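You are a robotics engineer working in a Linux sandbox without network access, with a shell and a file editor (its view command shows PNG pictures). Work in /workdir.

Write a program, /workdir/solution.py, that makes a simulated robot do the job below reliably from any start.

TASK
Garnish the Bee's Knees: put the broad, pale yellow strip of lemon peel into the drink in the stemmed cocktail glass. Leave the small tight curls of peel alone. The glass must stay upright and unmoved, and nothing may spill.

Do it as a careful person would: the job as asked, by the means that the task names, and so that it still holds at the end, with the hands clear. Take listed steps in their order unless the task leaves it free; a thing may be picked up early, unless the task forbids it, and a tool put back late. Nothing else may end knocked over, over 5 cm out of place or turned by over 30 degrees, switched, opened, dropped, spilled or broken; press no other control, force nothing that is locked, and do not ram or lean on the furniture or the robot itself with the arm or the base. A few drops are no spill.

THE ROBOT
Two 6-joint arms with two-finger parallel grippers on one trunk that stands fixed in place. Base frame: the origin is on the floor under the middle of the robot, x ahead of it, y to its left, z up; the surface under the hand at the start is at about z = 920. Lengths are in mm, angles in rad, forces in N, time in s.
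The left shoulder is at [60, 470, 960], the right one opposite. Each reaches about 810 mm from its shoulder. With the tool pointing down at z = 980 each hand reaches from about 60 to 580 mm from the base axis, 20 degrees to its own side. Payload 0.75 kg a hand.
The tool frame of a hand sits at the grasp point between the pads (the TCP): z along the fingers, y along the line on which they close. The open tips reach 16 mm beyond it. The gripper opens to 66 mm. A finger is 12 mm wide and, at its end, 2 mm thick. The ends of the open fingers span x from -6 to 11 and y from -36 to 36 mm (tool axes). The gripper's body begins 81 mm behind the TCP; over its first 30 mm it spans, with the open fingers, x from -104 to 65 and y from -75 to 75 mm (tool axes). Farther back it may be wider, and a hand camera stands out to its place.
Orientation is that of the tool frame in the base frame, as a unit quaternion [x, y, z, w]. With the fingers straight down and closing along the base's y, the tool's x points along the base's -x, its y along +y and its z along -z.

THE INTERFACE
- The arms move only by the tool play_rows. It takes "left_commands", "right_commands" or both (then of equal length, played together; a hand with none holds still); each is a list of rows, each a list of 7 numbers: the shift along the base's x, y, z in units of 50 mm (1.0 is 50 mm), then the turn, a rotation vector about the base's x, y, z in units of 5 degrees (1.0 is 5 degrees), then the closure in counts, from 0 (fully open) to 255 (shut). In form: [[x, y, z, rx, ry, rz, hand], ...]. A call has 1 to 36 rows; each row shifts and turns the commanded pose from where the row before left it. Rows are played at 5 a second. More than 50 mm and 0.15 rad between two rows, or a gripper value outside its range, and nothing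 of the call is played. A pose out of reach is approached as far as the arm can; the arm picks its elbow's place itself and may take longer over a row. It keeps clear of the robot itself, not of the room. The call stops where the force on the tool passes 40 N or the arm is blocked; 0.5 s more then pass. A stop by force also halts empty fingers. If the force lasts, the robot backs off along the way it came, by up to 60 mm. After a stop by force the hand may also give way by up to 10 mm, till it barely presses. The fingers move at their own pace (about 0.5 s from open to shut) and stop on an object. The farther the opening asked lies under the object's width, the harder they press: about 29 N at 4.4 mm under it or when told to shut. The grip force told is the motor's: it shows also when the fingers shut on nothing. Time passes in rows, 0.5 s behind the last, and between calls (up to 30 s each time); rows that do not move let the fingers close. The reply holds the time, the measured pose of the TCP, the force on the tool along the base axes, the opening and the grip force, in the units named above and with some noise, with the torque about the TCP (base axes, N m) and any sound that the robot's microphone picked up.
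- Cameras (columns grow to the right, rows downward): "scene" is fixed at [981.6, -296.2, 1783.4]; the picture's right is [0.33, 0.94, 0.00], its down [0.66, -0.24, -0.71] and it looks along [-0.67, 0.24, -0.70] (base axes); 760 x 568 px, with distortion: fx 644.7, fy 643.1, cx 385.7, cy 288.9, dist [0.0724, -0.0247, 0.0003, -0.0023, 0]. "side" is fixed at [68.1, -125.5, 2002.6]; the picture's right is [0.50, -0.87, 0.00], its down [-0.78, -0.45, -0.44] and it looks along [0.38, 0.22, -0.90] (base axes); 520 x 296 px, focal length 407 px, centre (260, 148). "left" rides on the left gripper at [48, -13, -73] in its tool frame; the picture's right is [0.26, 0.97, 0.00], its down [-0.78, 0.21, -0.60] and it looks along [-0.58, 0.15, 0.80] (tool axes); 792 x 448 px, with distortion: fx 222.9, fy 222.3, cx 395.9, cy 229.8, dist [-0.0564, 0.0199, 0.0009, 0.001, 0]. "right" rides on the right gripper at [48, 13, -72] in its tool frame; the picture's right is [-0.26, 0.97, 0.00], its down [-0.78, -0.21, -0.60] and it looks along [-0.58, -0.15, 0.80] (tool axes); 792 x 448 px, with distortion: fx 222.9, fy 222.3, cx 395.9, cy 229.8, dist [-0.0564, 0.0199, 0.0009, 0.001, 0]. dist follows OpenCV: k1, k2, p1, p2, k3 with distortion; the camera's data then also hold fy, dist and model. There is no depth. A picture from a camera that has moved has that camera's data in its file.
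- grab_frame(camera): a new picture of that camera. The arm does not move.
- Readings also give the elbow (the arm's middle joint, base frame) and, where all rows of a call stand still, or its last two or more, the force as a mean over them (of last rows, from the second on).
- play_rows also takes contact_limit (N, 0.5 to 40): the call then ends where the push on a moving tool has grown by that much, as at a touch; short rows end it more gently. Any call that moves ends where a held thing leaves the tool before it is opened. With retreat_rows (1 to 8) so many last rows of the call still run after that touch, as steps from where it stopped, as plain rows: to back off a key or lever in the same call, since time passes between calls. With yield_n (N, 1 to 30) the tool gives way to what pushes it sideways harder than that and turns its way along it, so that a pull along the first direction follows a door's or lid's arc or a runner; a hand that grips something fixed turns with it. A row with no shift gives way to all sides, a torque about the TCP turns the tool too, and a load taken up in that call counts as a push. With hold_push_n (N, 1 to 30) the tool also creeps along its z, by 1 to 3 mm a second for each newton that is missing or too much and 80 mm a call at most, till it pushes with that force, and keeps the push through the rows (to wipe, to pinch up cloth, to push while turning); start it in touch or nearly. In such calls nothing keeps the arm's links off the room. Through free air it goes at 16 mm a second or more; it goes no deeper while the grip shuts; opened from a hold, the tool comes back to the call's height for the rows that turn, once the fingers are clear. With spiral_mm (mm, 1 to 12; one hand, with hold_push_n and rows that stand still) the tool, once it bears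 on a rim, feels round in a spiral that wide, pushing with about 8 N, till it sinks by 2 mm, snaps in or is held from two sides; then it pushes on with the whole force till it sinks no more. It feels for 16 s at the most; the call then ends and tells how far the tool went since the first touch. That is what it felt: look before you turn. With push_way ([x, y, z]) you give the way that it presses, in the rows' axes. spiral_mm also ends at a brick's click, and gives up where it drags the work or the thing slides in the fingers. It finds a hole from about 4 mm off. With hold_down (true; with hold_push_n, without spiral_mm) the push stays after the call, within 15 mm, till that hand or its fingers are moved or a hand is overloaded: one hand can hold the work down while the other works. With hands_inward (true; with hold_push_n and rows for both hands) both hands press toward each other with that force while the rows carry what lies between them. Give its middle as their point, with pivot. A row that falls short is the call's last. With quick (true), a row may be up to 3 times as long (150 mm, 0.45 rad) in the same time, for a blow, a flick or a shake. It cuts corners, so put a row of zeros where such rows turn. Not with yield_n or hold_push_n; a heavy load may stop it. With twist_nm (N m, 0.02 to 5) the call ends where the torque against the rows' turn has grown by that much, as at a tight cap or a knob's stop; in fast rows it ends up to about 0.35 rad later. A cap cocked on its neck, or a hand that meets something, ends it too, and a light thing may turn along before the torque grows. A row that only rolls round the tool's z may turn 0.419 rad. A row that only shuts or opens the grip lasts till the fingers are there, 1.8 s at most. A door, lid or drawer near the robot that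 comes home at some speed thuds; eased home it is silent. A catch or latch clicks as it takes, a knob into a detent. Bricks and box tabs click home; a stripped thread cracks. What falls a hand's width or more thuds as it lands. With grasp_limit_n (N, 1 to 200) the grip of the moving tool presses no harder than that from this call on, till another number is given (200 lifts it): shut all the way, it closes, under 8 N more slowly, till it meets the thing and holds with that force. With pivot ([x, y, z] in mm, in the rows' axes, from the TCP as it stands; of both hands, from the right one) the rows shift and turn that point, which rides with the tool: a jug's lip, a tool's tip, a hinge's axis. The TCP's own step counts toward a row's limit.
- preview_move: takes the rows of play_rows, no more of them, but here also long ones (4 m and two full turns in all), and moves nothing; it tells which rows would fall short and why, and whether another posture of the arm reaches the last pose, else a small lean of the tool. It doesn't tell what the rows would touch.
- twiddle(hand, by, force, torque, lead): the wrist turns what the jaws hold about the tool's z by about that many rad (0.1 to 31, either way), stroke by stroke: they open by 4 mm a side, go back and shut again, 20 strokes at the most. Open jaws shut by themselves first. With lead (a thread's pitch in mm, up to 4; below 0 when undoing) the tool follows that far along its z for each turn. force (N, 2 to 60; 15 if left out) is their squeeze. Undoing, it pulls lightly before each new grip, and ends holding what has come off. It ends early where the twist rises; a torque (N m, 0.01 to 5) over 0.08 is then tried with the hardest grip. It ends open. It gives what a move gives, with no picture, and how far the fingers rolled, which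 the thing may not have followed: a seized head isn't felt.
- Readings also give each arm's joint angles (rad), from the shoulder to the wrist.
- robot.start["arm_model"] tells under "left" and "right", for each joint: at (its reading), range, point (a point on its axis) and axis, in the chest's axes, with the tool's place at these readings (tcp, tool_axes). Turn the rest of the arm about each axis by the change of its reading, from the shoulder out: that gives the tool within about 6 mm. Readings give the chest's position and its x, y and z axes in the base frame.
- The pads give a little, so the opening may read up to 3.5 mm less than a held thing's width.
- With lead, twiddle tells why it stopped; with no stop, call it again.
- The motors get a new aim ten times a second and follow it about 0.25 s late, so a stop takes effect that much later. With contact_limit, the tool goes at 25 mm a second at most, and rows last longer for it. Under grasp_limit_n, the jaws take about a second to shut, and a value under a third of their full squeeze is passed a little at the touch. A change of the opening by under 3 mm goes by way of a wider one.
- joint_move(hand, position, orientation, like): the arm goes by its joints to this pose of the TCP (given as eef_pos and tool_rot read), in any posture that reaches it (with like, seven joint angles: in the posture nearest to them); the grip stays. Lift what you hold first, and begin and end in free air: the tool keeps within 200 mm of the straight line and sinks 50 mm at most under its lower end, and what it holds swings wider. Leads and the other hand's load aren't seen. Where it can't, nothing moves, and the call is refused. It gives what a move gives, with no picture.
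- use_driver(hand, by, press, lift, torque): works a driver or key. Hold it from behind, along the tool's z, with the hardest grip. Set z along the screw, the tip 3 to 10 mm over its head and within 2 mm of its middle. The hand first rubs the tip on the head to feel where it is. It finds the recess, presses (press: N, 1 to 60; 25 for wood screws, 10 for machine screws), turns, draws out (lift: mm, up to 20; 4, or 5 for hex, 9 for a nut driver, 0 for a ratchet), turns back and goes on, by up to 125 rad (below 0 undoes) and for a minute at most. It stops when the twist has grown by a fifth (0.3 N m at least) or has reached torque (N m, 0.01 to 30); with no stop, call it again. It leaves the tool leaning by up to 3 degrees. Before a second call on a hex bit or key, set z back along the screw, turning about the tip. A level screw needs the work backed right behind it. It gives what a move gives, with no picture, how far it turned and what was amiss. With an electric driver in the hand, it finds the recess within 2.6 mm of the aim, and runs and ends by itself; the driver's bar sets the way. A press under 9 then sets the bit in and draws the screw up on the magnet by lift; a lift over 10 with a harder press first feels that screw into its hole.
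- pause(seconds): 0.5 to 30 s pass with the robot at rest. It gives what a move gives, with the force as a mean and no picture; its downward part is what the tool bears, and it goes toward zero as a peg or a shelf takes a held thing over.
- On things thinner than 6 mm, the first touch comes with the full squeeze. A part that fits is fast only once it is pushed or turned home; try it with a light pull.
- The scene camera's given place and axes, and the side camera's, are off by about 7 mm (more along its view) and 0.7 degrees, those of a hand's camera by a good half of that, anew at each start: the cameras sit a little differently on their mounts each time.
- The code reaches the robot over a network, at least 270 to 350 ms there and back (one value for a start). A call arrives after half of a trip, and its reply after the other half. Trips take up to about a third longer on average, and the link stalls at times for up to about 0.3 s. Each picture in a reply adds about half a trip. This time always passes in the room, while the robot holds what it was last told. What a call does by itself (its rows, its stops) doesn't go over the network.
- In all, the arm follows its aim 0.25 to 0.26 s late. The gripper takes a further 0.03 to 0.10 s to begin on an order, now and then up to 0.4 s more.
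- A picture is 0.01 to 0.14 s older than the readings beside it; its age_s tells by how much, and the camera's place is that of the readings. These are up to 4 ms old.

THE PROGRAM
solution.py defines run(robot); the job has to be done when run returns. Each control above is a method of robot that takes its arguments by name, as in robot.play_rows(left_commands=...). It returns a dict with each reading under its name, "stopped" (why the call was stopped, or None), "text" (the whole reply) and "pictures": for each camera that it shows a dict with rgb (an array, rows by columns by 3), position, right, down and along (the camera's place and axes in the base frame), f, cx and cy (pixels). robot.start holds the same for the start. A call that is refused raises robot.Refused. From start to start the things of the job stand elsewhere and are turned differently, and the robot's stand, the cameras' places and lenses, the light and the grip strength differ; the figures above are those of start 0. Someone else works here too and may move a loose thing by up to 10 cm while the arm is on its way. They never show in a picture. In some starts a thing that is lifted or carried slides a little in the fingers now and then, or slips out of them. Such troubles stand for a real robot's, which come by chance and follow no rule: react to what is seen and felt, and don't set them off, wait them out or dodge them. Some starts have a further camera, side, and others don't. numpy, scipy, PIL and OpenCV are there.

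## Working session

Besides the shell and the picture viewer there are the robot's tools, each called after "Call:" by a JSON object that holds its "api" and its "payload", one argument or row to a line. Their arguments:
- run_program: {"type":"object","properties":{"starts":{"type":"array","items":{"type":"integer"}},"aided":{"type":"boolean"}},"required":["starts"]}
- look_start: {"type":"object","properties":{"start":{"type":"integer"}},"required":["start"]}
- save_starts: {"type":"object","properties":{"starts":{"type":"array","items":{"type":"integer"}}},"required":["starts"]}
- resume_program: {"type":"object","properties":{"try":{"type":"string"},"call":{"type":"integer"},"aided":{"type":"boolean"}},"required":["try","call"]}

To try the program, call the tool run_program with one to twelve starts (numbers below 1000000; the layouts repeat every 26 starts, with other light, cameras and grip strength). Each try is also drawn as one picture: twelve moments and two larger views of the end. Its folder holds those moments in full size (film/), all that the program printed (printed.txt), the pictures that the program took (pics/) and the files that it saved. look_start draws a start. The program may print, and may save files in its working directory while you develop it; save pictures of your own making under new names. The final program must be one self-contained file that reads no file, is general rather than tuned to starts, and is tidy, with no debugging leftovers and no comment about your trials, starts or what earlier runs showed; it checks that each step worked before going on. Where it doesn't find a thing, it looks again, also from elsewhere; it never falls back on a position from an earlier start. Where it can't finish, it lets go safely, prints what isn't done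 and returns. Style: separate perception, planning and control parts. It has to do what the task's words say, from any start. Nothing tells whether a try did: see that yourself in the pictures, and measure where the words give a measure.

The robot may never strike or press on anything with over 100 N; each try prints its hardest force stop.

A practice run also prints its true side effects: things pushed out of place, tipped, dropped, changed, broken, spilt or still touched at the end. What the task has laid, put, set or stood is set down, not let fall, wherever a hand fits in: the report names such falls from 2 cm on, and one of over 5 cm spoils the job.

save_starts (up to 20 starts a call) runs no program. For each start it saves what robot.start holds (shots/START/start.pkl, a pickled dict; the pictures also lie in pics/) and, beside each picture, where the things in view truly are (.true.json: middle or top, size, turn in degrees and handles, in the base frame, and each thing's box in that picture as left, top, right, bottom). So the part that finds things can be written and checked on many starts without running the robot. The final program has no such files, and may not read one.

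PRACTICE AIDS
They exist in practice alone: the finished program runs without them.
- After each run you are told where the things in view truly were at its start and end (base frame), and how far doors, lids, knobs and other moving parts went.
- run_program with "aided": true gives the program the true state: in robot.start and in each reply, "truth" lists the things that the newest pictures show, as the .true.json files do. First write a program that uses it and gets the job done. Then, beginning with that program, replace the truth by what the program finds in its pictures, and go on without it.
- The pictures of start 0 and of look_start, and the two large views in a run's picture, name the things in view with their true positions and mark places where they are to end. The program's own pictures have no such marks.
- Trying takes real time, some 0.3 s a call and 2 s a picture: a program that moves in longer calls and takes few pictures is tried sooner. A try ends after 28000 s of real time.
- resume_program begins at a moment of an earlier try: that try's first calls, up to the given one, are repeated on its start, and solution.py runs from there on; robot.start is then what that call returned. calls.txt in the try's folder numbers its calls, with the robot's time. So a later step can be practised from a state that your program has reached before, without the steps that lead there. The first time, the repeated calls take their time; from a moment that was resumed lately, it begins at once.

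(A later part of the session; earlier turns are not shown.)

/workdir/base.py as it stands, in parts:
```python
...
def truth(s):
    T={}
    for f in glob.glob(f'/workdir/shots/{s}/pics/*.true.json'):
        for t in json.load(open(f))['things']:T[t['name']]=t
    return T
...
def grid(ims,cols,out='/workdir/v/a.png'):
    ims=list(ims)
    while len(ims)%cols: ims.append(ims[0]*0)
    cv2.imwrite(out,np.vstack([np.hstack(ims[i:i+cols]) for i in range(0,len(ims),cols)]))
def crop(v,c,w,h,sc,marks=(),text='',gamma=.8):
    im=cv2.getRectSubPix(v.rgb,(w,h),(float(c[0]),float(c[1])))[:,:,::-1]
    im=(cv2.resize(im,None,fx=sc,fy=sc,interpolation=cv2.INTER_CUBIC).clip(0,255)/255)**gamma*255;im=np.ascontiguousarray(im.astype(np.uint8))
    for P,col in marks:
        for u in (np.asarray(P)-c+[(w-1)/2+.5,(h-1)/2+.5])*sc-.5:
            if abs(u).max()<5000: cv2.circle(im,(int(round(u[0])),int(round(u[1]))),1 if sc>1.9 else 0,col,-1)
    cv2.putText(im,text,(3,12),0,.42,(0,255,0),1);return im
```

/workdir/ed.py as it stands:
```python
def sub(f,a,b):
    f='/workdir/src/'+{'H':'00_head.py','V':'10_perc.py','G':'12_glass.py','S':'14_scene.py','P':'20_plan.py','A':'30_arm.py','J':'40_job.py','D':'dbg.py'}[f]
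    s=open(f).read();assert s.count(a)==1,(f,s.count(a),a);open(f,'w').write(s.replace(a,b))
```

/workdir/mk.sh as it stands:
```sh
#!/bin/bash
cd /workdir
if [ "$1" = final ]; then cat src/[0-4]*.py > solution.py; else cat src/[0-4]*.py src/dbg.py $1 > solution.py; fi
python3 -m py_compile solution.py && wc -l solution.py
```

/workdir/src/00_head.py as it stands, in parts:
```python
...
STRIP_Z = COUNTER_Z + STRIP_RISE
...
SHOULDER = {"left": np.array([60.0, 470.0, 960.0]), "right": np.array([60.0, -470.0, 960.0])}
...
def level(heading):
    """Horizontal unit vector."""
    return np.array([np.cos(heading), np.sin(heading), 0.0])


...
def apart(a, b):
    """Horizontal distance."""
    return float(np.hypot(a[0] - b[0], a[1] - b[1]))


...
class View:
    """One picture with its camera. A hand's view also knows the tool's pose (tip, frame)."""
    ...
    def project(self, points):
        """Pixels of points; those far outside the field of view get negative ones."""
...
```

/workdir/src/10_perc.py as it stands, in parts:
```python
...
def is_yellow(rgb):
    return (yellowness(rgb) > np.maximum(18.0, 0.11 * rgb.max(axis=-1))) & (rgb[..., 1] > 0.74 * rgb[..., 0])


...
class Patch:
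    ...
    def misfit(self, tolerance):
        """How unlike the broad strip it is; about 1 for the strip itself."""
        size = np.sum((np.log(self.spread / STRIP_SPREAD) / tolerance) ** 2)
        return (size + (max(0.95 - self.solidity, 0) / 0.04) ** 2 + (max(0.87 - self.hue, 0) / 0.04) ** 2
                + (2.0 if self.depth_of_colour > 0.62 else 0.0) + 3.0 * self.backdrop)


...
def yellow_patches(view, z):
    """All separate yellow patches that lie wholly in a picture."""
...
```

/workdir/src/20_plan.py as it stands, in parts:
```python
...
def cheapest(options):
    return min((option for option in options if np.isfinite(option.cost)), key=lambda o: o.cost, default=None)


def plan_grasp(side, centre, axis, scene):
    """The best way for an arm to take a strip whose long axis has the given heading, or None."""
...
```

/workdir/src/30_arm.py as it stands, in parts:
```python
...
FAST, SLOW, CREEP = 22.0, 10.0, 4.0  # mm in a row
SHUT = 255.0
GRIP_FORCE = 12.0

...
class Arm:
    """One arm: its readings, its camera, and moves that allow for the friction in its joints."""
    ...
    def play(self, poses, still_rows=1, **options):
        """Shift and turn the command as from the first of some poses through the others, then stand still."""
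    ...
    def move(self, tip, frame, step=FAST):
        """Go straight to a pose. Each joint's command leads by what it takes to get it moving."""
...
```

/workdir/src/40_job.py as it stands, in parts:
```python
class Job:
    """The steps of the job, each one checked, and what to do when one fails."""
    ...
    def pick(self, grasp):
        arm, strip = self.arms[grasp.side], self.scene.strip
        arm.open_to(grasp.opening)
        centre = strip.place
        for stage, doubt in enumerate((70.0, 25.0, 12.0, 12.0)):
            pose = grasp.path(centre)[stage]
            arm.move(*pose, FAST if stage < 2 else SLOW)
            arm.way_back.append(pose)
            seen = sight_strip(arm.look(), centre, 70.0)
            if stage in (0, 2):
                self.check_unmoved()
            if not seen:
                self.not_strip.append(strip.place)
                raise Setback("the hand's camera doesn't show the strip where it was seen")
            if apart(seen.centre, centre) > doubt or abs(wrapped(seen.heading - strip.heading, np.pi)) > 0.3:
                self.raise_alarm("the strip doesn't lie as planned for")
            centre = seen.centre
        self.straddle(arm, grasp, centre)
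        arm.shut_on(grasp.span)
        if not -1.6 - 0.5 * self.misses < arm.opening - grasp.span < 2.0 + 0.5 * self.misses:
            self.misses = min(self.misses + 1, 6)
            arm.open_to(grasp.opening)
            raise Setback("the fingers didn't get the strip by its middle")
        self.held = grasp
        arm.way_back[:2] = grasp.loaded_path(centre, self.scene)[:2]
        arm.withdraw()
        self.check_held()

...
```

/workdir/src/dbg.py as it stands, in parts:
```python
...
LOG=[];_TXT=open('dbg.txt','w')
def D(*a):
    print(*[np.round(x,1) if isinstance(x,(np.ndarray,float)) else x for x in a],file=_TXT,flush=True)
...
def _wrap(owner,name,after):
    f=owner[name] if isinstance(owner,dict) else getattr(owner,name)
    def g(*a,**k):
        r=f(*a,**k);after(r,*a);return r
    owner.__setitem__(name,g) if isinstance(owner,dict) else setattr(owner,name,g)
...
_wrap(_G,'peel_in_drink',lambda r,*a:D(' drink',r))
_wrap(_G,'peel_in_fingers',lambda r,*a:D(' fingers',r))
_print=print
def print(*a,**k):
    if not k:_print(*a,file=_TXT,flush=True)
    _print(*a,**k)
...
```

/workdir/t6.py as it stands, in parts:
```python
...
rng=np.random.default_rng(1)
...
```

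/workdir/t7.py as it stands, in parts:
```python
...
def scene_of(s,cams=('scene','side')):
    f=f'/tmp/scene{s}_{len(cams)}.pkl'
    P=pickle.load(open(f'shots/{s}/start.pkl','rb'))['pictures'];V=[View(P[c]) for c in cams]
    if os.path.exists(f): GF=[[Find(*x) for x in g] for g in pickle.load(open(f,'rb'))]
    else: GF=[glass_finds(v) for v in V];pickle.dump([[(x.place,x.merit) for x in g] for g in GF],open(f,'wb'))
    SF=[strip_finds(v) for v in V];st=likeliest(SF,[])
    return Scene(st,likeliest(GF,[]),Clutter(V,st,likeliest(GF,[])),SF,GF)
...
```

Call:
{"api": "resume_program", "payload": {
  "try": "014_start2",
  "call": 73,
  "aided": true
}}

```text
start 2: the program ran to its end; ended at 245 s after 56 calls; force stops 0; side effects: cocktail twist is still touched; picture: runs/017_start2/film.png
truly, at the start (base frame, mm): broad lemon twist middle [633.0, 182.0, 924.0], turned 48.0 degrees; cocktail glass middle [651.0, -162.0, 979.0], turned -33.0 degrees; lemon wedge middle [423.0, -598.0, 940.0]; cocktail strainer middle [475.0, 530.0, 925.0], turned 110.0 degrees; lemon half middle [505.0, -555.0, 951.0], turned -90.0 degrees; cutting board middle [480.0, -600.0, 926.0], turned -90.0 degrees; lemon half middle [515.0, -640.0, 951.0], turned -50.0 degrees; lemon twist middle [570.0, -364.0, 932.0], turned -79.0 degrees; jigger middle [615.0, 385.0, 978.0], turned -90.0 degrees; lemon twist middle [586.0, -352.0, 932.0], turned -89.0 degrees; lemon twist middle [602.0, -367.0, 932.0], turned -90.0 degrees; garnish dish middle [601.0, -360.0, 929.0], turned -90.0 degrees; ice cube middle [679.0, 551.0, 962.0], turned -159.0 degrees; bar spoon middle [460.0, 830.0, 924.0], turned -93.0 degrees; ice cube middle [695.0, 518.0, 962.0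], turned 93.0 degrees
truly, at the end (base frame, mm): broad lemon twist middle [390.0, -17.0, 1094.0], turned 18.0 degrees; cocktail glass middle [651.0, -162.0, 979.0], turned -33.0 degrees; cocktail strainer middle [475.0, 530.0, 925.0], turned 110.0 degrees; gin bottle middle [720.0, 45.0, 1072.0], turned -120.0 degrees; gin bottle cap middle [720.0, 45.0, 1218.0], turned -120.0 degrees; jigger middle [615.0, 385.0, 978.0], turned -90.0 degrees; honey syrup bottle lever middle [741.0, 153.0, 1072.0], turned to 25.0 degrees (shut 0.0, open 135.0); honey syrup bottle bail middle [734.0, 163.0, 1050.0], turned to 160.2 degrees (shut 0.0, open 170.0); honey syrup bottle stopper middle [727.0, 175.0, 1034.0], turned to -63.8 degrees (shut 0.0, open 180.0); honey syrup bottle middle [748.0, 142.0, 1014.0], turned -103.0 degrees; lemon twist middle [586.0, -352.0, 932.0], turned -89.0 degrees; lemon twist middle [570.0, -364.0, 932.0], turned -79.0 degrees; ice cube middle [679.0, 551.0, 962.0], turned -159.0 degrees; bar spoon middle [460.0, 830.0, 924.0], turned -93.0 degrees; ice cube middle [695.0, 518.0, 962.0], turned 93.0 degrees; lemon juice bottle stopper middle [779.0, 170.0, 1029.0], turned to -157.3 degrees (shut 0.0, open 180.0)
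truly, parts that move: honey syrup bottle stopper turns from 0 (shut) to 180 (open) degrees: -63.8 at the start, -63.8 to -63.8 on the way, -63.8 at the end; honey syrup bottle bail turns from 0 (shut) to 170 (open) degrees: 160.2 at the start, 160.2 to 160.2 on the way, 160.2 at the end; honey syrup bottle lever turns from 0 (shut) to 135 (open) degrees: 25 at the start, 25 to 25 on the way, 25 at the end; lemon juice bottle lever turns from 0 (shut) to 135 (open) degrees: 24.3 at the start, 24.3 to 24.3 on the way, 24.3 at the end; lemon juice bottle bail turns from 0 (shut) to 170 (open) degrees: 168.1 at the start, 168.1 to 168.1 on the way, 168.1 at the end; lemon juice bottle stopper turns from 0 (shut) to 180 (open) degrees: -157.3 at the start, -157.3 to -157.3 on the way, -157.3 at the end
```

```bash
cd /workdir && cat runs/017_start2/dbg.txt | cut -c1-200
```

```text
begin [ 400.8  -26.7 1090.7] w 21.1 gf 8.9 [390.0, -18.0, 1098.0] 23.0 39 px [389.7 185.3] [ 356  155   72   65 3215]
eased 12 [ 400.5  -26.5 1092.5] w 21.1 gf 10.1 [389.0, -18.0, 1100.0] 24.0 39 px [389.3 185.1] [ 356  155   68   65 3161]
moved [ 401.6  -24.3 1091.9] w 21.1 gf 9.5 [390.0, -16.0, 1098.0] 19.0 41 px [389.5 185.1] [ 356  154   72   66 3213]
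moved [ 401.7  -24.1 1091.9] w 21.1 gf 9.7 [390.0, -16.0, 1097.0] 19.0 41 px [389.5 184.8] [ 356  154   72   66 3210]
moved [ 401.7  -22.9 1091.8] w 21.1 gf 10.1 [390.0, -15.0, 1097.0] 19.0 42 px [388.9 184.4] [ 356  154   68   66 3152]
eased 4 [ 401.6  -22.7 1089.7] w 21.4 gf 5.5 [390.0, -15.0, 1095.0] 19.0 42 px [388.8 184.4] [ 356  154   66   66 3172]
moved [ 401.3  -26.6 1090.8] w 21.4 gf 4.7 [390.0, -18.0, 1096.0] 18.0 41 px [388.8 184.2] [ 356  154   66   65 3190]
moved [ 402.   -25.3 1092. ] w 21.4 gf 5.1 [391.0, -17.0, 1097.0] 18.0 42 px [389.1 184.1] [ 356  153   72   66 3227]
moved [ 401.2  -26.2 1091.8] w 21.4 gf 4.7 [390.0, -18.0, 1097.0] 18.0 41 px [388.6 183.7] [ 356  153   66   66 3187]
eased 2.5 [ 401.   -25.9 1091.4] w 21.4 gf 4.3 [390.0, -18.0, 1097.0] 18.0 41 px [389.  183.7] [ 356  153   71   66 3222]
moved [ 401.9  -25.9 1086.8] w 21.4 gf 5.1 [391.0, -18.0, 1092.0] 17.0 42 px [388.9 183.5] [ 356  153   71   66 3215]
moved [ 400.8  -23.6 1089.6] w 21.4 gf 5.4 [389.0, -16.0, 1095.0] 18.0 42 px [388.9 183.3] [ 356  153   71   66 3221]
moved [ 401.4  -25.  1089.3] w 21.4 gf 4.7 [390.0, -17.0, 1094.0] 18.0 42 px [388.8 183. ] [ 356  152   71   66 3228]
```

```bash
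cd /workdir && cat > exp9.py <<'E'

SIDE='left';F=4
def _run(robot):
    arm=Arm(robot,SIDE,np.eye(3));arm.closure=SHUT
    global D
    DD=D;D=lambda *a:DD(*a) if '!!' in a[0] else None
    def rep(tag):
        r=robot.grab_frame(camera=SIDE);v=View(r['pictures'][SIDE])
        LOG.append(dict(n=robot.n,cam=SIDE,pic=r['pictures'][SIDE],tag='x'))
        m=is_yellow(v.rgb);m[:110]=0;m[250:]=0;m[:,:340]=0;m[:,450:]=0
        n,l,st,c=cv2.connectedComponentsWithStats(m.astype(np.uint8));k=1+st[1:,4].argmax() if n>1 else 0
        t=robot.truth['twist'];DD(robot.n,r['time_s'],tag,arm.tip,'w',arm.opening,'gf',robot.last.get(SIDE+'_grip_force'),t['centre'],t['yaw'],t['tilt'],'px',c[k],st[k])
    rep('begin');t0,fr=arm.tip.copy(),arm.read_frame.copy()
    try:
        arm.play([],still_rows=2,grasp_limit_n=F);rep(f'eased {F}')
        for d in [(0,0,12),(0,0,25),(0,0,45),(0,25,70),(0,50,95),(0,80,120),(0,110,145),(0,130,170),(0,160,170),(0,190,170),(0,160,170),(0,130,170),(0,160,170),(0,190,170),(0,130,170),(0,190,170),(0,130,170),(0,190,170),(0,130,170),(0,190,170)]:
            arm.move(t0+d,fr,SLOW);rep('mv')
    except Setback as e: DD(e)
    robot.pause(seconds=1);robot.grab_frame(camera='scene');DD(robot.truth['twist'])
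E
./mk.sh exp9.py
```

```text
1353 solution.py
```

Call:
{"api": "resume_program", "payload": {
  "try": "014_start6",
  "call": 25,
  "aided": true
}}

```text
start 6: the program crashed; ended at 49 s after 3 calls; force stops 0; side effects: none; picture: runs/018_start6/film.png
truly, at the start (base frame, mm): broad lemon twist middle [415.0, 218.0, 924.0], turned 81.0 degrees; cocktail glass middle [467.0, 132.0, 979.0], turned 175.0 degrees; lemon wedge middle [423.0, -448.0, 940.0]; cutting board middle [480.0, -450.0, 926.0], turned -90.0 degrees; lemon half middle [505.0, -405.0, 951.0], turned -90.0 degrees; lemon half middle [515.0, -490.0, 951.0], turned -50.0 degrees; lemon twist middle [327.0, -214.0, 932.0], turned -79.0 degrees; lemon twist middle [359.0, -217.0, 932.0], turned -90.0 degrees; lemon twist middle [343.0, -202.0, 932.0], turned -89.0 degrees; garnish dish middle [358.0, -210.0, 929.0], turned -90.0 degrees; coaster middle [410.0, -730.0, 923.0], turned -85.0 degrees; lemon middle [568.0, -244.0, 953.0]; lemon dish middle [553.0, -220.0, 939.0], turned -90.0 degrees; lemon middle [545.0, -195.0, 951.0]; small funnel middle [615.0, -660.0, 964.0], turned -90.0 degrees; lemon reamer middle [678.0, -375.0, 951.0], turned 90.0 degrees
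truly, at the end (base frame, mm): broad lemon twist middle [413.0, 218.0, 924.0], turned 81.0 degrees; cocktail glass middle [467.0, 132.0, 979.0], turned 175.0 degrees; lemon wedge middle [423.0, -448.0, 940.0]; cutting board middle [480.0, -450.0, 926.0], turned -90.0 degrees; lemon half middle [505.0, -405.0, 951.0], turned -90.0 degrees; lemon half middle [515.0, -490.0, 951.0], turned -50.0 degrees; gin bottle middle [720.0, 195.0, 1072.0], turned -120.0 degrees; lemon twist middle [327.0, -214.0, 932.0], turned -79.0 degrees; lemon twist middle [359.0, -217.0, 932.0], turned -90.0 degrees; honey syrup bottle stopper middle [727.0, 325.0, 1034.0], turned to -63.8 degrees (shut 0.0, open 180.0); honey syrup bottle middle [748.0, 292.0, 1014.0], turned -103.0 degrees; lemon twist middle [343.0, -202.0, 932.0], turned -89.0 degrees; honey syrup bottle bail middle [734.0, 313.0, 1050.0], turned to 160.2 degrees (shut 0.0, open 170.0); garnish dish middle [358.0, -210.0, 929.0], turned -90.0 degrees; honey syrup bottle lever middle [741.0, 303.0, 1072.0], turned to 25.0 degrees (shut 0.0, open 135.0); coaster middle [410.0, -730.0, 923.0], turned -85.0 degrees
truly, parts that move: honey syrup bottle stopper turns from 0 (shut) to 180 (open) degrees: -63.8 at the start, -63.8 to -63.8 on the way, -63.8 at the end; honey syrup bottle bail turns from 0 (shut) to 170 (open) degrees: 160.2 at the start, 160.2 to 160.2 on the way, 160.2 at the end; honey syrup bottle lever turns from 0 (shut) to 135 (open) degrees: 25 at the start, 25 to 25 on the way, 25 at the end; lemon juice bottle lever turns from 0 (shut) to 135 (open) degrees: 24.3 at the start, 24.3 to 24.3 on the way, 24.3 at the end; lemon juice bottle bail turns from 0 (shut) to 170 (open) degrees: 168.1 at the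 start, 168.1 to 168.1 on the way, 168.1 at the end
Traceback (most recent call last):
  File "solution.py", line 1333, in run
    try: _run(Spy(robot))
         ~~~~^^^^^^^^^^^^
  File "solution.py", line 1347, in _run
    rep('begin');t0,fr=arm.tip.copy(),arm.read_frame.copy()
    ~~~^^^^^^^^^
  File "solution.py", line 1346, in rep
    t=robot.truth['twist'];DD(robot.n,r['time_s'],tag,arm.tip,'w',arm.opening,'gf',robot.last.get(SIDE+'_grip_force'),t['centre'],t['yaw'],t['tilt'],'px',c[k],st[k])
                                      ~^^^^^^^^^^
KeyError: 'time_s'
```

```bash
cd /workdir && cat runs/018_start6/dbg.txt | cut -c1-200
```

```text
(no output)
```

```bash
cd /workdir && sed -i "s/r\['time_s'\],/robot.last.get('time_s'),/; s/    arm=Arm(robot,SIDE,np.eye(3));arm.closure=SHUT/    robot.start['pictures']=robot.grab_frame(camera=SIDE)['pictures'];arm=Arm(robot,SIDE,np.eye(3));arm.closure=SHUT/" exp9.py && ./mk.sh exp9.py
```

```text
1353 solution.py
```

Call:
{"api": "resume_program", "payload": {
  "try": "014_start6",
  "call": 25,
  "aided": true
}}

```text
start 6: the program ran to its end; ended at 100 s after 46 calls; force stops 0; side effects: cocktail twist is still touched; picture: runs/019_start6/film.png
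truly, at the start (base frame, mm): broad lemon twist middle [415.0, 218.0, 924.0], turned 81.0 degrees; cocktail glass middle [467.0, 132.0, 979.0], turned 175.0 degrees; lemon wedge middle [423.0, -448.0, 940.0]; cutting board middle [480.0, -450.0, 926.0], turned -90.0 degrees; lemon half middle [505.0, -405.0, 951.0], turned -90.0 degrees; lemon half middle [515.0, -490.0, 951.0], turned -50.0 degrees; lemon twist middle [327.0, -214.0, 932.0], turned -79.0 degrees; lemon twist middle [359.0, -217.0, 932.0], turned -90.0 degrees; lemon twist middle [343.0, -202.0, 932.0], turned -89.0 degrees; garnish dish middle [358.0, -210.0, 929.0], turned -90.0 degrees; coaster middle [410.0, -730.0, 923.0], turned -85.0 degrees; lemon middle [568.0, -244.0, 953.0]; lemon dish middle [553.0, -220.0, 939.0], turned -90.0 degrees; lemon middle [545.0, -195.0, 951.0]; small funnel middle [615.0, -660.0, 964.0], turned -90.0 degrees; lemon reamer middle [678.0, -375.0, 951.0], turned 90.0 degrees
truly, at the end (base frame, mm): broad lemon twist middle [410.0, 407.0, 1092.0], turned 78.0 degrees; cocktail glass middle [467.0, 132.0, 979.0], turned 175.0 degrees; lemon wedge middle [423.0, -448.0, 940.0]; jigger middle [615.0, 535.0, 978.0], turned -90.0 degrees; cutting board middle [480.0, -450.0, 926.0], turned -90.0 degrees; lemon half middle [505.0, -405.0, 951.0], turned -90.0 degrees; lemon half middle [515.0, -490.0, 951.0], turned -50.0 degrees; cocktail strainer middle [475.0, 680.0, 925.0], turned 110.0 degrees; honey syrup bottle stopper middle [727.0, 325.0, 1034.0], turned to -63.8 degrees (shut 0.0, open 180.0); lemon twist middle [327.0, -214.0, 932.0], turned -79.0 degrees; honey syrup bottle bail middle [734.0, 313.0, 1050.0], turned to 160.2 degrees (shut 0.0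, open 170.0); lemon twist middle [359.0, -217.0, 932.0], turned -90.0 degrees; honey syrup bottle lever middle [741.0, 303.0, 1072.0], turned to 25.0 degrees (shut 0.0, open 135.0); lemon twist middle [343.0, -202.0, 932.0], turned -89.0 degrees; garnish dish middle [358.0, -210.0, 929.0], turned -90.0 degrees; shaker lid middle [755.0, 515.0, 1097.0], turned -90.0 degrees
truly, parts that move: honey syrup bottle stopper turns from 0 (shut) to 180 (open) degrees: -63.8 at the start, -63.8 to -63.8 on the way, -63.8 at the end; honey syrup bottle bail turns from 0 (shut) to 170 (open) degrees: 160.2 at the start, 160.2 to 160.2 on the way, 160.2 at the end; honey syrup bottle lever turns from 0 (shut) to 135 (open) degrees: 25 at the start, 25 to 25 on the way, 25 at the end
```

```bash
cd /workdir && cat runs/019_start6/dbg.txt | cut -c1-200
```

```text
2 46.5 begin [408.9 213.7 917.9] w 21.2 gf 9.6 [413.0, 218.0, 924.0] 81.0 38 px [387.4 186.8] [ 360  165   56   46 1912]
4 48.8 eased 4 [409.1 213.7 917.9] w 21.2 gf 3.6 [413.0, 218.0, 924.0] 81.0 38 px [387.4 186.8] [ 359  165   58   46 1941]
6 50.8 mv [408.  213.4 924. ] w 21.6 gf 3.9 [412.0, 217.0, 931.0] 81.0 38 px [387.4 186.9] [ 360  165   57   46 1935]
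8 52.7 mv [408.4 213.2 942.9] w 21.6 gf 3.7 [412.0, 218.0, 949.0] 81.0 38 px [387.3 187. ] [ 360  166   56   45 1929]
10 54.8 mv [409.  213.5 963.3] w 21.6 gf 3.6 [412.0, 218.0, 970.0] 81.0 38 px [387.5 187. ] [ 360  166   56   45 1912]
12 57.1 mv [410.2 239.5 988.1] w 21.6 gf 3.8 [413.0, 243.0, 995.0] 81.0 39 px [387.5 186.9] [ 360  166   57   45 1908]
14 59.5 mv [ 409.1  263.  1012.6] w 21.6 gf 4.0 [412.0, 267.0, 1019.0] 80.0 39 px [387.5 186.9] [ 360  165   56   46 1913]
16 61.8 mv [ 408.7  293.6 1038.5] w 21.6 gf 4.1 [411.0, 298.0, 1045.0] 80.0 39 px [387.4 186.9] [ 360  165   56   46 1917]
18 64.1 mv [ 409.7  323.5 1062.2] w 21.6 gf 3.6 [412.0, 327.0, 1069.0] 80.0 39 px [387.4 186.9] [ 360  165   56   46 1914]
20 66.4 mv [ 408.7  343.8 1088.5] w 21.6 gf 3.9 [411.0, 348.0, 1095.0] 80.0 39 px [387.5 186.9] [ 360  165   56   46 1908]
22 68.5 mv [ 410.2  373.7 1089.5] w 21.6 gf 3.5 [412.0, 378.0, 1096.0] 79.0 39 px [387.5 186.9] [ 360  166   56   45 1914]
24 70.8 mv [ 407.   403.6 1090.7] w 21.6 gf 3.8 [409.0, 407.0, 1097.0] 80.0 39 px [387.5 186.9] [ 361  166   55   45 1889]
26 73.1 mv [ 410.9  373.6 1088.9] w 21.6 gf 3.7 [413.0, 378.0, 1095.0] 79.0 38 px [387.5 186.9] [ 360  165   56   46 1894]
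28 75.5 mv [ 408.6  344.2 1087.6] w 21.6 gf 4.0 [411.0, 348.0, 1094.0] 80.0 39 px [387.5 186.8] [ 360  165   56   46 1916]
30 77.7 mv [ 408.2  373.3 1085.9] w 21.6 gf 3.9 [410.0, 378.0, 1092.0] 79.0 38 px [387.5 186.9] [ 360  165   56   46 1909]
32 80.0 mv [ 407.7  403.9 1089.1] w 21.6 gf 3.7 [410.0, 408.0, 1095.0] 79.0 39 px [387.5 186.8] [ 360  165   56   46 1905]
34 82.9 mv [ 412.   344.1 1088.1] w 21.6 gf 3.6 [414.0, 348.0, 1094.0] 79.0 39 px [387.5 186.9] [ 360  165   56   46 1907]
36 85.6 mv [ 407.3  403.  1085.5] w 21.6 gf 4.1 [410.0, 407.0, 1089.0] 79.0 43 px [388.6 181.8] [ 362  156   55   53 2218]
38 88.3 mv [ 410.3  343.9 1085.8] w 21.6 gf 4.4 [412.0, 348.0, 1090.0] 79.0 43 px [388.5 181.8] [ 362  156   55   53 2226]
40 91.0 mv [ 406.7  403.4 1089.3] w 21.6 gf 4.1 [409.0, 407.0, 1093.0] 79.0 43 px [388.5 181.8] [ 362  156   55   53 2222]
42 93.8 mv [ 411.2  343.6 1088.1] w 21.6 gf 4.2 [413.0, 347.0, 1092.0] 78.0 43 px [388.5 181.8] [ 362  156   55   53 2227]
44 96.7 mv [ 407.7  403.4 1088.1] w 21.6 gf 4.2 [410.0, 407.0, 1092.0] 79.0 43 px [388.6 181.8] [ 362  156   55   53 2221]
{'name': 'broad lemon twist', 'centre': [410.0, 407.0, 1092.0], 'size': [30.0, 22.0, 27.0], 'yaw': 78.0, 'tilt': 43, 'foot_top_z': [1072.0, 1112.0]}
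```

```bash
cd /workdir && python3 - <<'E'
from base import *
L=pickle.load(open('runs/016_start6/log.pkl','rb'))
ims=[]
for e in L[-2:]:
    v=View(e['pic']);c=v.project(np.array([[462.,174,923]]))[0]
    print(e['cam'],c)
    ims.append(crop(v,c,110,110,5,gamma=1))
    for p in yellow_patches(v,STRIP_Z):
        if apart(p.centre,[462,174])<60: print(p.centre,p.heading,p.spread,p.solidity,p.depth_of_colour,p.hue,p.backdrop,p.misfit(.13))
grid(ims,2)
E
cat runs/016_start6/calls.txt | tail -9; cat src/12_glass.py
```

```text
left [399.39737559 123.25920136]
[449.04666882 186.92892477 924.        ] 1.2440263478255076 [6.26882317 5.69095884] 0.9007910626650227 0.3014942 0.75309265 0.10120481927710843 23.745261531037833
scene [454.57816033 410.63517006]
[467.42899358 179.68655675 924.        ] 0.9789403221780941 [10.23944593  5.44832455] 0.7963152849467816 0.3762854 0.7557168 0.06188118811881188 23.272319587420952
31 56.0 s grab_frame
32 57.9 s play_rows
33 58.9 s play_rows
34 59.3 s grab_frame
35 61.4 s play_rows
36 64.2 s pause
37 65.2 s play_rows
38 65.5 s grab_frame
39 66.1 s grab_frame


# ---- The glass -----------------------------------------------------------------------

DIRECTIONS = 16
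LEAST_RIM_SCORE = 0.36
LEAST_PEEL_AREA = 60.0


@dataclass
class Rim:
    """The rim of the glass as one picture shows it."""

    centre: np.ndarray
    slope: np.ndarray  # of its plane along x and y; only an error of the camera's pose makes one
    score: float

    @property
    def pose(self):
        return np.r_[self.centre, self.slope][None]


def shifted(image, offset):
    matrix = np.float32([[1, 0, offset[0]], [0, 1, offset[1]]])
    return cv2.warpAffine(image, matrix, image.shape[1::-1], flags=cv2.INTER_LINEAR | cv2.WARP_INVERSE_MAP,
                          borderMode=cv2.BORDER_REPLICATE)


def line_and_edge_maps(view, reach):
    """For each direction, how much each pixel looks like a thin line and like an edge (0 to 1)."""
    grey = np.log(view.rgb.mean(axis=2) + 12)
    lines, edges = [], []
    for angle in np.arange(DIRECTIONS) * np.pi / DIRECTIONS:
        along, across = reach * level(angle), reach * level(angle + np.pi / 2)
        middle = sum(shifted(grey, k * along) for k in range(-2, 3)) / 5
        a, b = shifted(middle, across), shifted(middle, -across)
        lines.append(np.maximum(np.minimum(a, b) - middle, 0.5 * (middle - np.maximum(a, b))).clip(0))
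        edges.append(np.maximum(np.abs(shifted(middle, across / 2) - shifted(middle, -across / 2)), lines[-1]))

    def sharpened(maps, half):
        maps = np.array(maps)
        maps *= (maps / (maps.max(axis=0) + 1e-4)) ** 2
        return maps / (maps + half)

    return sharpened(lines, 0.06), sharpened(edges, 0.1)


def ring_pixels(view, poses, radius, drop, count):
    """Pixels of rings about the glass's axis, for poses given as rows of centre and slope."""
    angles = np.arange(count) * 2 * np.pi / count
    spokes = radius * np.c_[np.cos(angles), np.sin(angles)]
    flat = (poses[:, :2] + drop * poses[:, 3:])[:, None] + spokes
    return view.project(np.dstack([flat, poses[:, 2:3] - drop + poses[:, 3:] @ spokes.T]))


def ring_response(view, maps, pixels):
    """Mean of directed maps along closed rings of pixels."""
    tangent = np.roll(pixels, 1, axis=1) - np.roll(pixels, -1, axis=1)
    direction = np.round(np.arctan2(tangent[..., 1], tangent[..., 0]) * DIRECTIONS / np.pi) % DIRECTIONS
    stacked = np.dstack([pixels[..., 0], pixels[..., 1] + direction * maps.shape[1]])
    return np.mean(sample(maps.reshape(-1, maps.shape[2]), stacked) * view.shows(pixels), axis=1)


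def opacity(view, pose):
    """How much brighter a ring is inside than outside: a white dish is, clear glass is not."""
    grey = np.log(view.rgb.mean(axis=2) + 12)
    inside = sample(grey, np.hstack([ring_pixels(view, pose, r, 0.0, 24) for r in (20.0, 33.0)]))
    outside = sample(grey, ring_pixels(view, pose, RIM_RADIUS + 12, 0.0, 48))
    return float(np.clip(np.percentile(inside, 35) - np.percentile(outside, 65) - 0.2, 0.0, 0.4))


def find_rims(view, guess, spans, depth_doubt, slope_doubt, seeds):
    """Rings that look like the rim with the drink under it, within spans of a guess; the best first.

    seeds tells how many fits to start at the likeliest place, at the next likeliest, and so on.
    """
    step, scale = 3.0, view.pixels_per_mm(guess)
    places = lattice(guess[:2], spans, step)
    places = places[view.shows(view.project(np.c_[places, np.full(len(places), guess[2])]))]
    if not len(places):
        return []
    lines, edges = line_and_edge_maps(view, max(1.4, 2.0 * scale))
    lines = 0.7 * lines + 0.3 * edges
    slack = np.ones((2 * int(np.ceil(0.5 * step * scale)) + 1,) * 2, np.uint8)
    loose = np.array([cv2.blur(cv2.dilate(layer, slack), slack.shape) for layer in lines])

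    def contrast(poses, maps, count):
        return (ring_response(view, maps, ring_pixels(view, poses, RIM_RADIUS, 0.0, count))
                - 0.5 * ring_response(view, maps, ring_pixels(view, poses, RIM_RADIUS + 8, -2.0, count // 2)))

    def score(poses):
        drink = ring_response(view, edges, ring_pixels(view, poses, DRINK_RADIUS, DRINK_BELOW_RIM, 64))
        doubt = ((poses[:, 2] - guess[2]) / depth_doubt) ** 2 + np.sum((poses[:, 3:] / slope_doubt) ** 2, axis=1)
        return contrast(poses, lines, 96) + 0.45 * drink - 0.01 * doubt

    away = level(np.arctan2(*(guess - view.origin)[1::-1]))[:2]
    layers = [np.c_[places, np.tile([z, *(slope * away)], (len(places), 1))]
              for z in lattice([guess[2]], [1.8 * depth_doubt], 6.0)[:, 0]
              for slope in lattice([0.0], [1.6 * slope_doubt], 0.06)[:, 0]]
    poses, rough = np.vstack(layers), np.concatenate([contrast(layer, loose, 32) for layer in layers])
    rims = []
    for count in seeds:
        near = np.linalg.norm(poses[:, :2] - poses[rough.argmax(), :2], axis=1) < 35
        local, rough = np.where(near, rough, -1), np.where(near, -1, rough)
        for _ in range(count):
            seed = poses[local.argmax()]
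            local[np.linalg.norm(poses[:, :3] - seed[:3], axis=1) < 6] = -1
            pose, value = climb(score, seed, [2.0, 2.0, 2.0] + [0.4 * slope_doubt] * 2)
            rims.append(Rim(pose[:3], pose[3:], value - opacity(view, pose[None])))
    return sorted(rims, key=lambda rim: -rim.score)


def agreed_rim(rims, earlier_rims):
    """The fit in the newest picture that the fits in earlier pictures bear out best."""
    def support(rim, others):
        return max(other.score - np.clip(0.012 * (np.linalg.norm(other.centre - rim.centre) - 4), 0.0, 0.12)
                   for other in others)

    return max(rims, key=lambda rim: rim.score + sum(support(rim, others) for others in earlier_rims))


def peel_in_drink(view, rim):
    """Area of yellow that shows through the surface of the drink, in square mm."""
    points = lattice(rim.centre[:2], [DRINK_RADIUS] * 2, 1.0)
    points = points[np.linalg.norm(points - rim.centre[:2], axis=1) < DRINK_RADIUS - 4]
    pixels = view.project(np.c_[points, rim.centre[2] - DRINK_BELOW_RIM + (points - rim.centre[:2]) @ rim.slope])
    return float(np.sum(is_yellow(sample(view.rgb, pixels)) & view.shows(pixels)))
```

View /workdir/v/a.png

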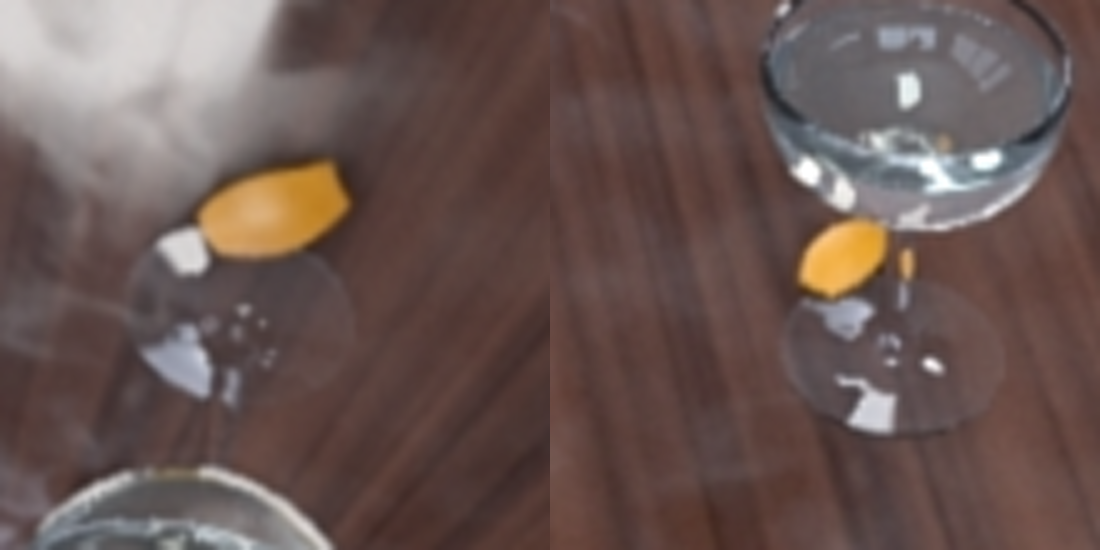

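```bash
cd /workdir && cat > t15.py <<'E'
from t7 import *
import multiprocessing as mp
def job(a):
    s,r,k=a;rng=np.random.default_rng(k*100+s);sc=scene_of(s)
    p=sc.glass.place+r*level(rng.uniform(0,6.28));p[2]=STRIP_Z;h=rng.uniform(0,3.14)
    g=cheapest(filter(None,[plan_grasp(side,p,h,sc) for side in SHOULDER]))
    return s,r,(g.cost if g else np.inf)
if __name__=='__main__':
    for s in range(13): print(s,scene_of(s).strip.place.round(),scene_of(s).glass.place.round(),round(apart(scene_of(s).strip.place,scene_of(s).glass.place)))
    R=mp.Pool(4).map(job,[(s,r,k) for s in range(13) for r in(42,50,60,80,110) for k in range(3)])
    for r in(42,50,60,80,110):
        for far in(0,1):
            c=np.array([x[2] for x in R if x[1]==r and (scene_of(x[0]).glass.place[0]>560)==far]);print(r,'far' if far else 'near',len(c),'plan',np.isfinite(c).mean().round(2),'cost<10',(c<10).mean().round(2))
E
nproc; time python3 t15.py; python3 - <<'E'
from base import *
L=pickle.load(open('runs/016_start6/log.pkl','rb'))
for e in L[-2:]:
    v=View(e['pic']);c=v.project(np.array([[462.,174,923]]))[0].astype(int)+([5,-5] if e['cam']=='left' else [3,-3])
    print(v.rgb[c[1]-2:c[1]+3:2,c[0]-6:c[0]+7:3].astype(int).reshape(-1,3).tolist())
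E
```

```text
2
0 [446. 151. 924.] [ 535.   20. 1038.] 158
1 [460. 139. 924.] [ 510.  -14. 1038.] 161
2 [635. 174. 924.] [ 651. -170. 1038.] 344
3 [345. 138. 924.] [ 585. -126. 1038.] 357
4 [594.  -5. 924.] [ 628. -237. 1038.] 234
5 [353.  71. 924.] [ 488.  167. 1038.] 166
6 [423. 216. 924.] [ 475.  129. 1038.] 101
7 [422. 200. 924.] [ 504.   91. 1038.] 137
8 [449. 109. 924.] [ 650. -137. 1038.] 318
9 [560. 221. 924.] [ 568.   -0. 1038.] 221
10 [478. 212. 924.] [ 450.  115. 1038.] 101
11 [374. 126. 924.] [ 476.   72. 1038.] 115
12 [474. 322. 924.] [ 588.  -53. 1038.] 392
42 near 21 plan 0.29 cost<10 0.0
42 far 18 plan 0.0 cost<10 0.0
50 near 21 plan 0.48 cost<10 0.1
50 far 18 plan 0.17 cost<10 0.06
60 near 21 plan 0.57 cost<10 0.24
60 far 18 plan 0.33 cost<10 0.11
80 near 21 plan 0.71 cost<10 0.57
80 far 18 plan 0.56 cost<10 0.33
110 near 21 plan 0.76 cost<10 0.67
110 far 18 plan 0.67 cost<10 0.44
[[202, 148, 80], [201, 144, 69], [196, 141, 65], [144, 102, 52], [67, 44, 33], [195, 147, 91], [183, 137, 83], [132, 101, 65], [58, 39, 30], [66, 50, 47], [106, 80, 60], [87, 66, 54], [73, 61, 59], [83, 72, 73], [67, 52, 51]]
[[122, 87, 54], [248, 191, 109], [243, 182, 87], [236, 171, 61], [234, 168, 48], [210, 163, 101], [244, 181, 82], [244, 178, 73], [239, 174, 63], [235, 168, 55], [237, 182, 107], [241, 177, 73], [244, 180, 78], [240, 177, 77], [230, 172, 75]]
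real	1m52.185s
user	2m9.845s
sys	0m9.119s
```

```bash
cd /workdir && python3 - <<'E'
from ed import *
sub('A',"GRIP_FORCE = 12.0","GRIP_FORCE, HOLD_FORCE = 12.0, 3.0")
sub('J',"        self.held = grasp\n","        arm.play([], still_rows=2, grasp_limit_n=HOLD_FORCE)\n        self.held = grasp\n")
sub('D',"_wrap(_G,'peel_in_fingers',lambda r,*a:D(' fingers',r))","""def _px(v):
    m=is_yellow(v.rgb);m[:110]=0;m[250:]=0;m[:,:320]=0;m[:,470:]=0
    n,l,st,c=cv2.connectedComponentsWithStats(m.astype(np.uint8));return c[1+st[1:,4].argmax()] if n>1 else None
_wrap(Arm,'look',lambda v,s:s.closure==SHUT and D(' held',s.robot.n,_px(v),s.opening))
Job.MOST_TRIES=7""")
E
./mk.sh; cat sd.sh; grep -h "drink [0-9]" runs/*/dbg.txt | awk '{print int($2)}' | sort -n | uniq -c | tr '\n' ' '
```

```text
1339 solution.py
#!/bin/bash
# compact debug view
grep -v -E "^  mv|^  nudge" runs/$1/dbg.txt | sed -E 's/ +/ /g; s/\[ /[/g; s/\. / /g; s/stopped in row/row/; s/; the commanded pose is now the measured one//' | cut -c1-150
      6 0       6 2      10 4       2 5      14 6       4 7       1 2394       1 2877       1 2904       1 2950       1 3030       1 3415       1 3712 
```

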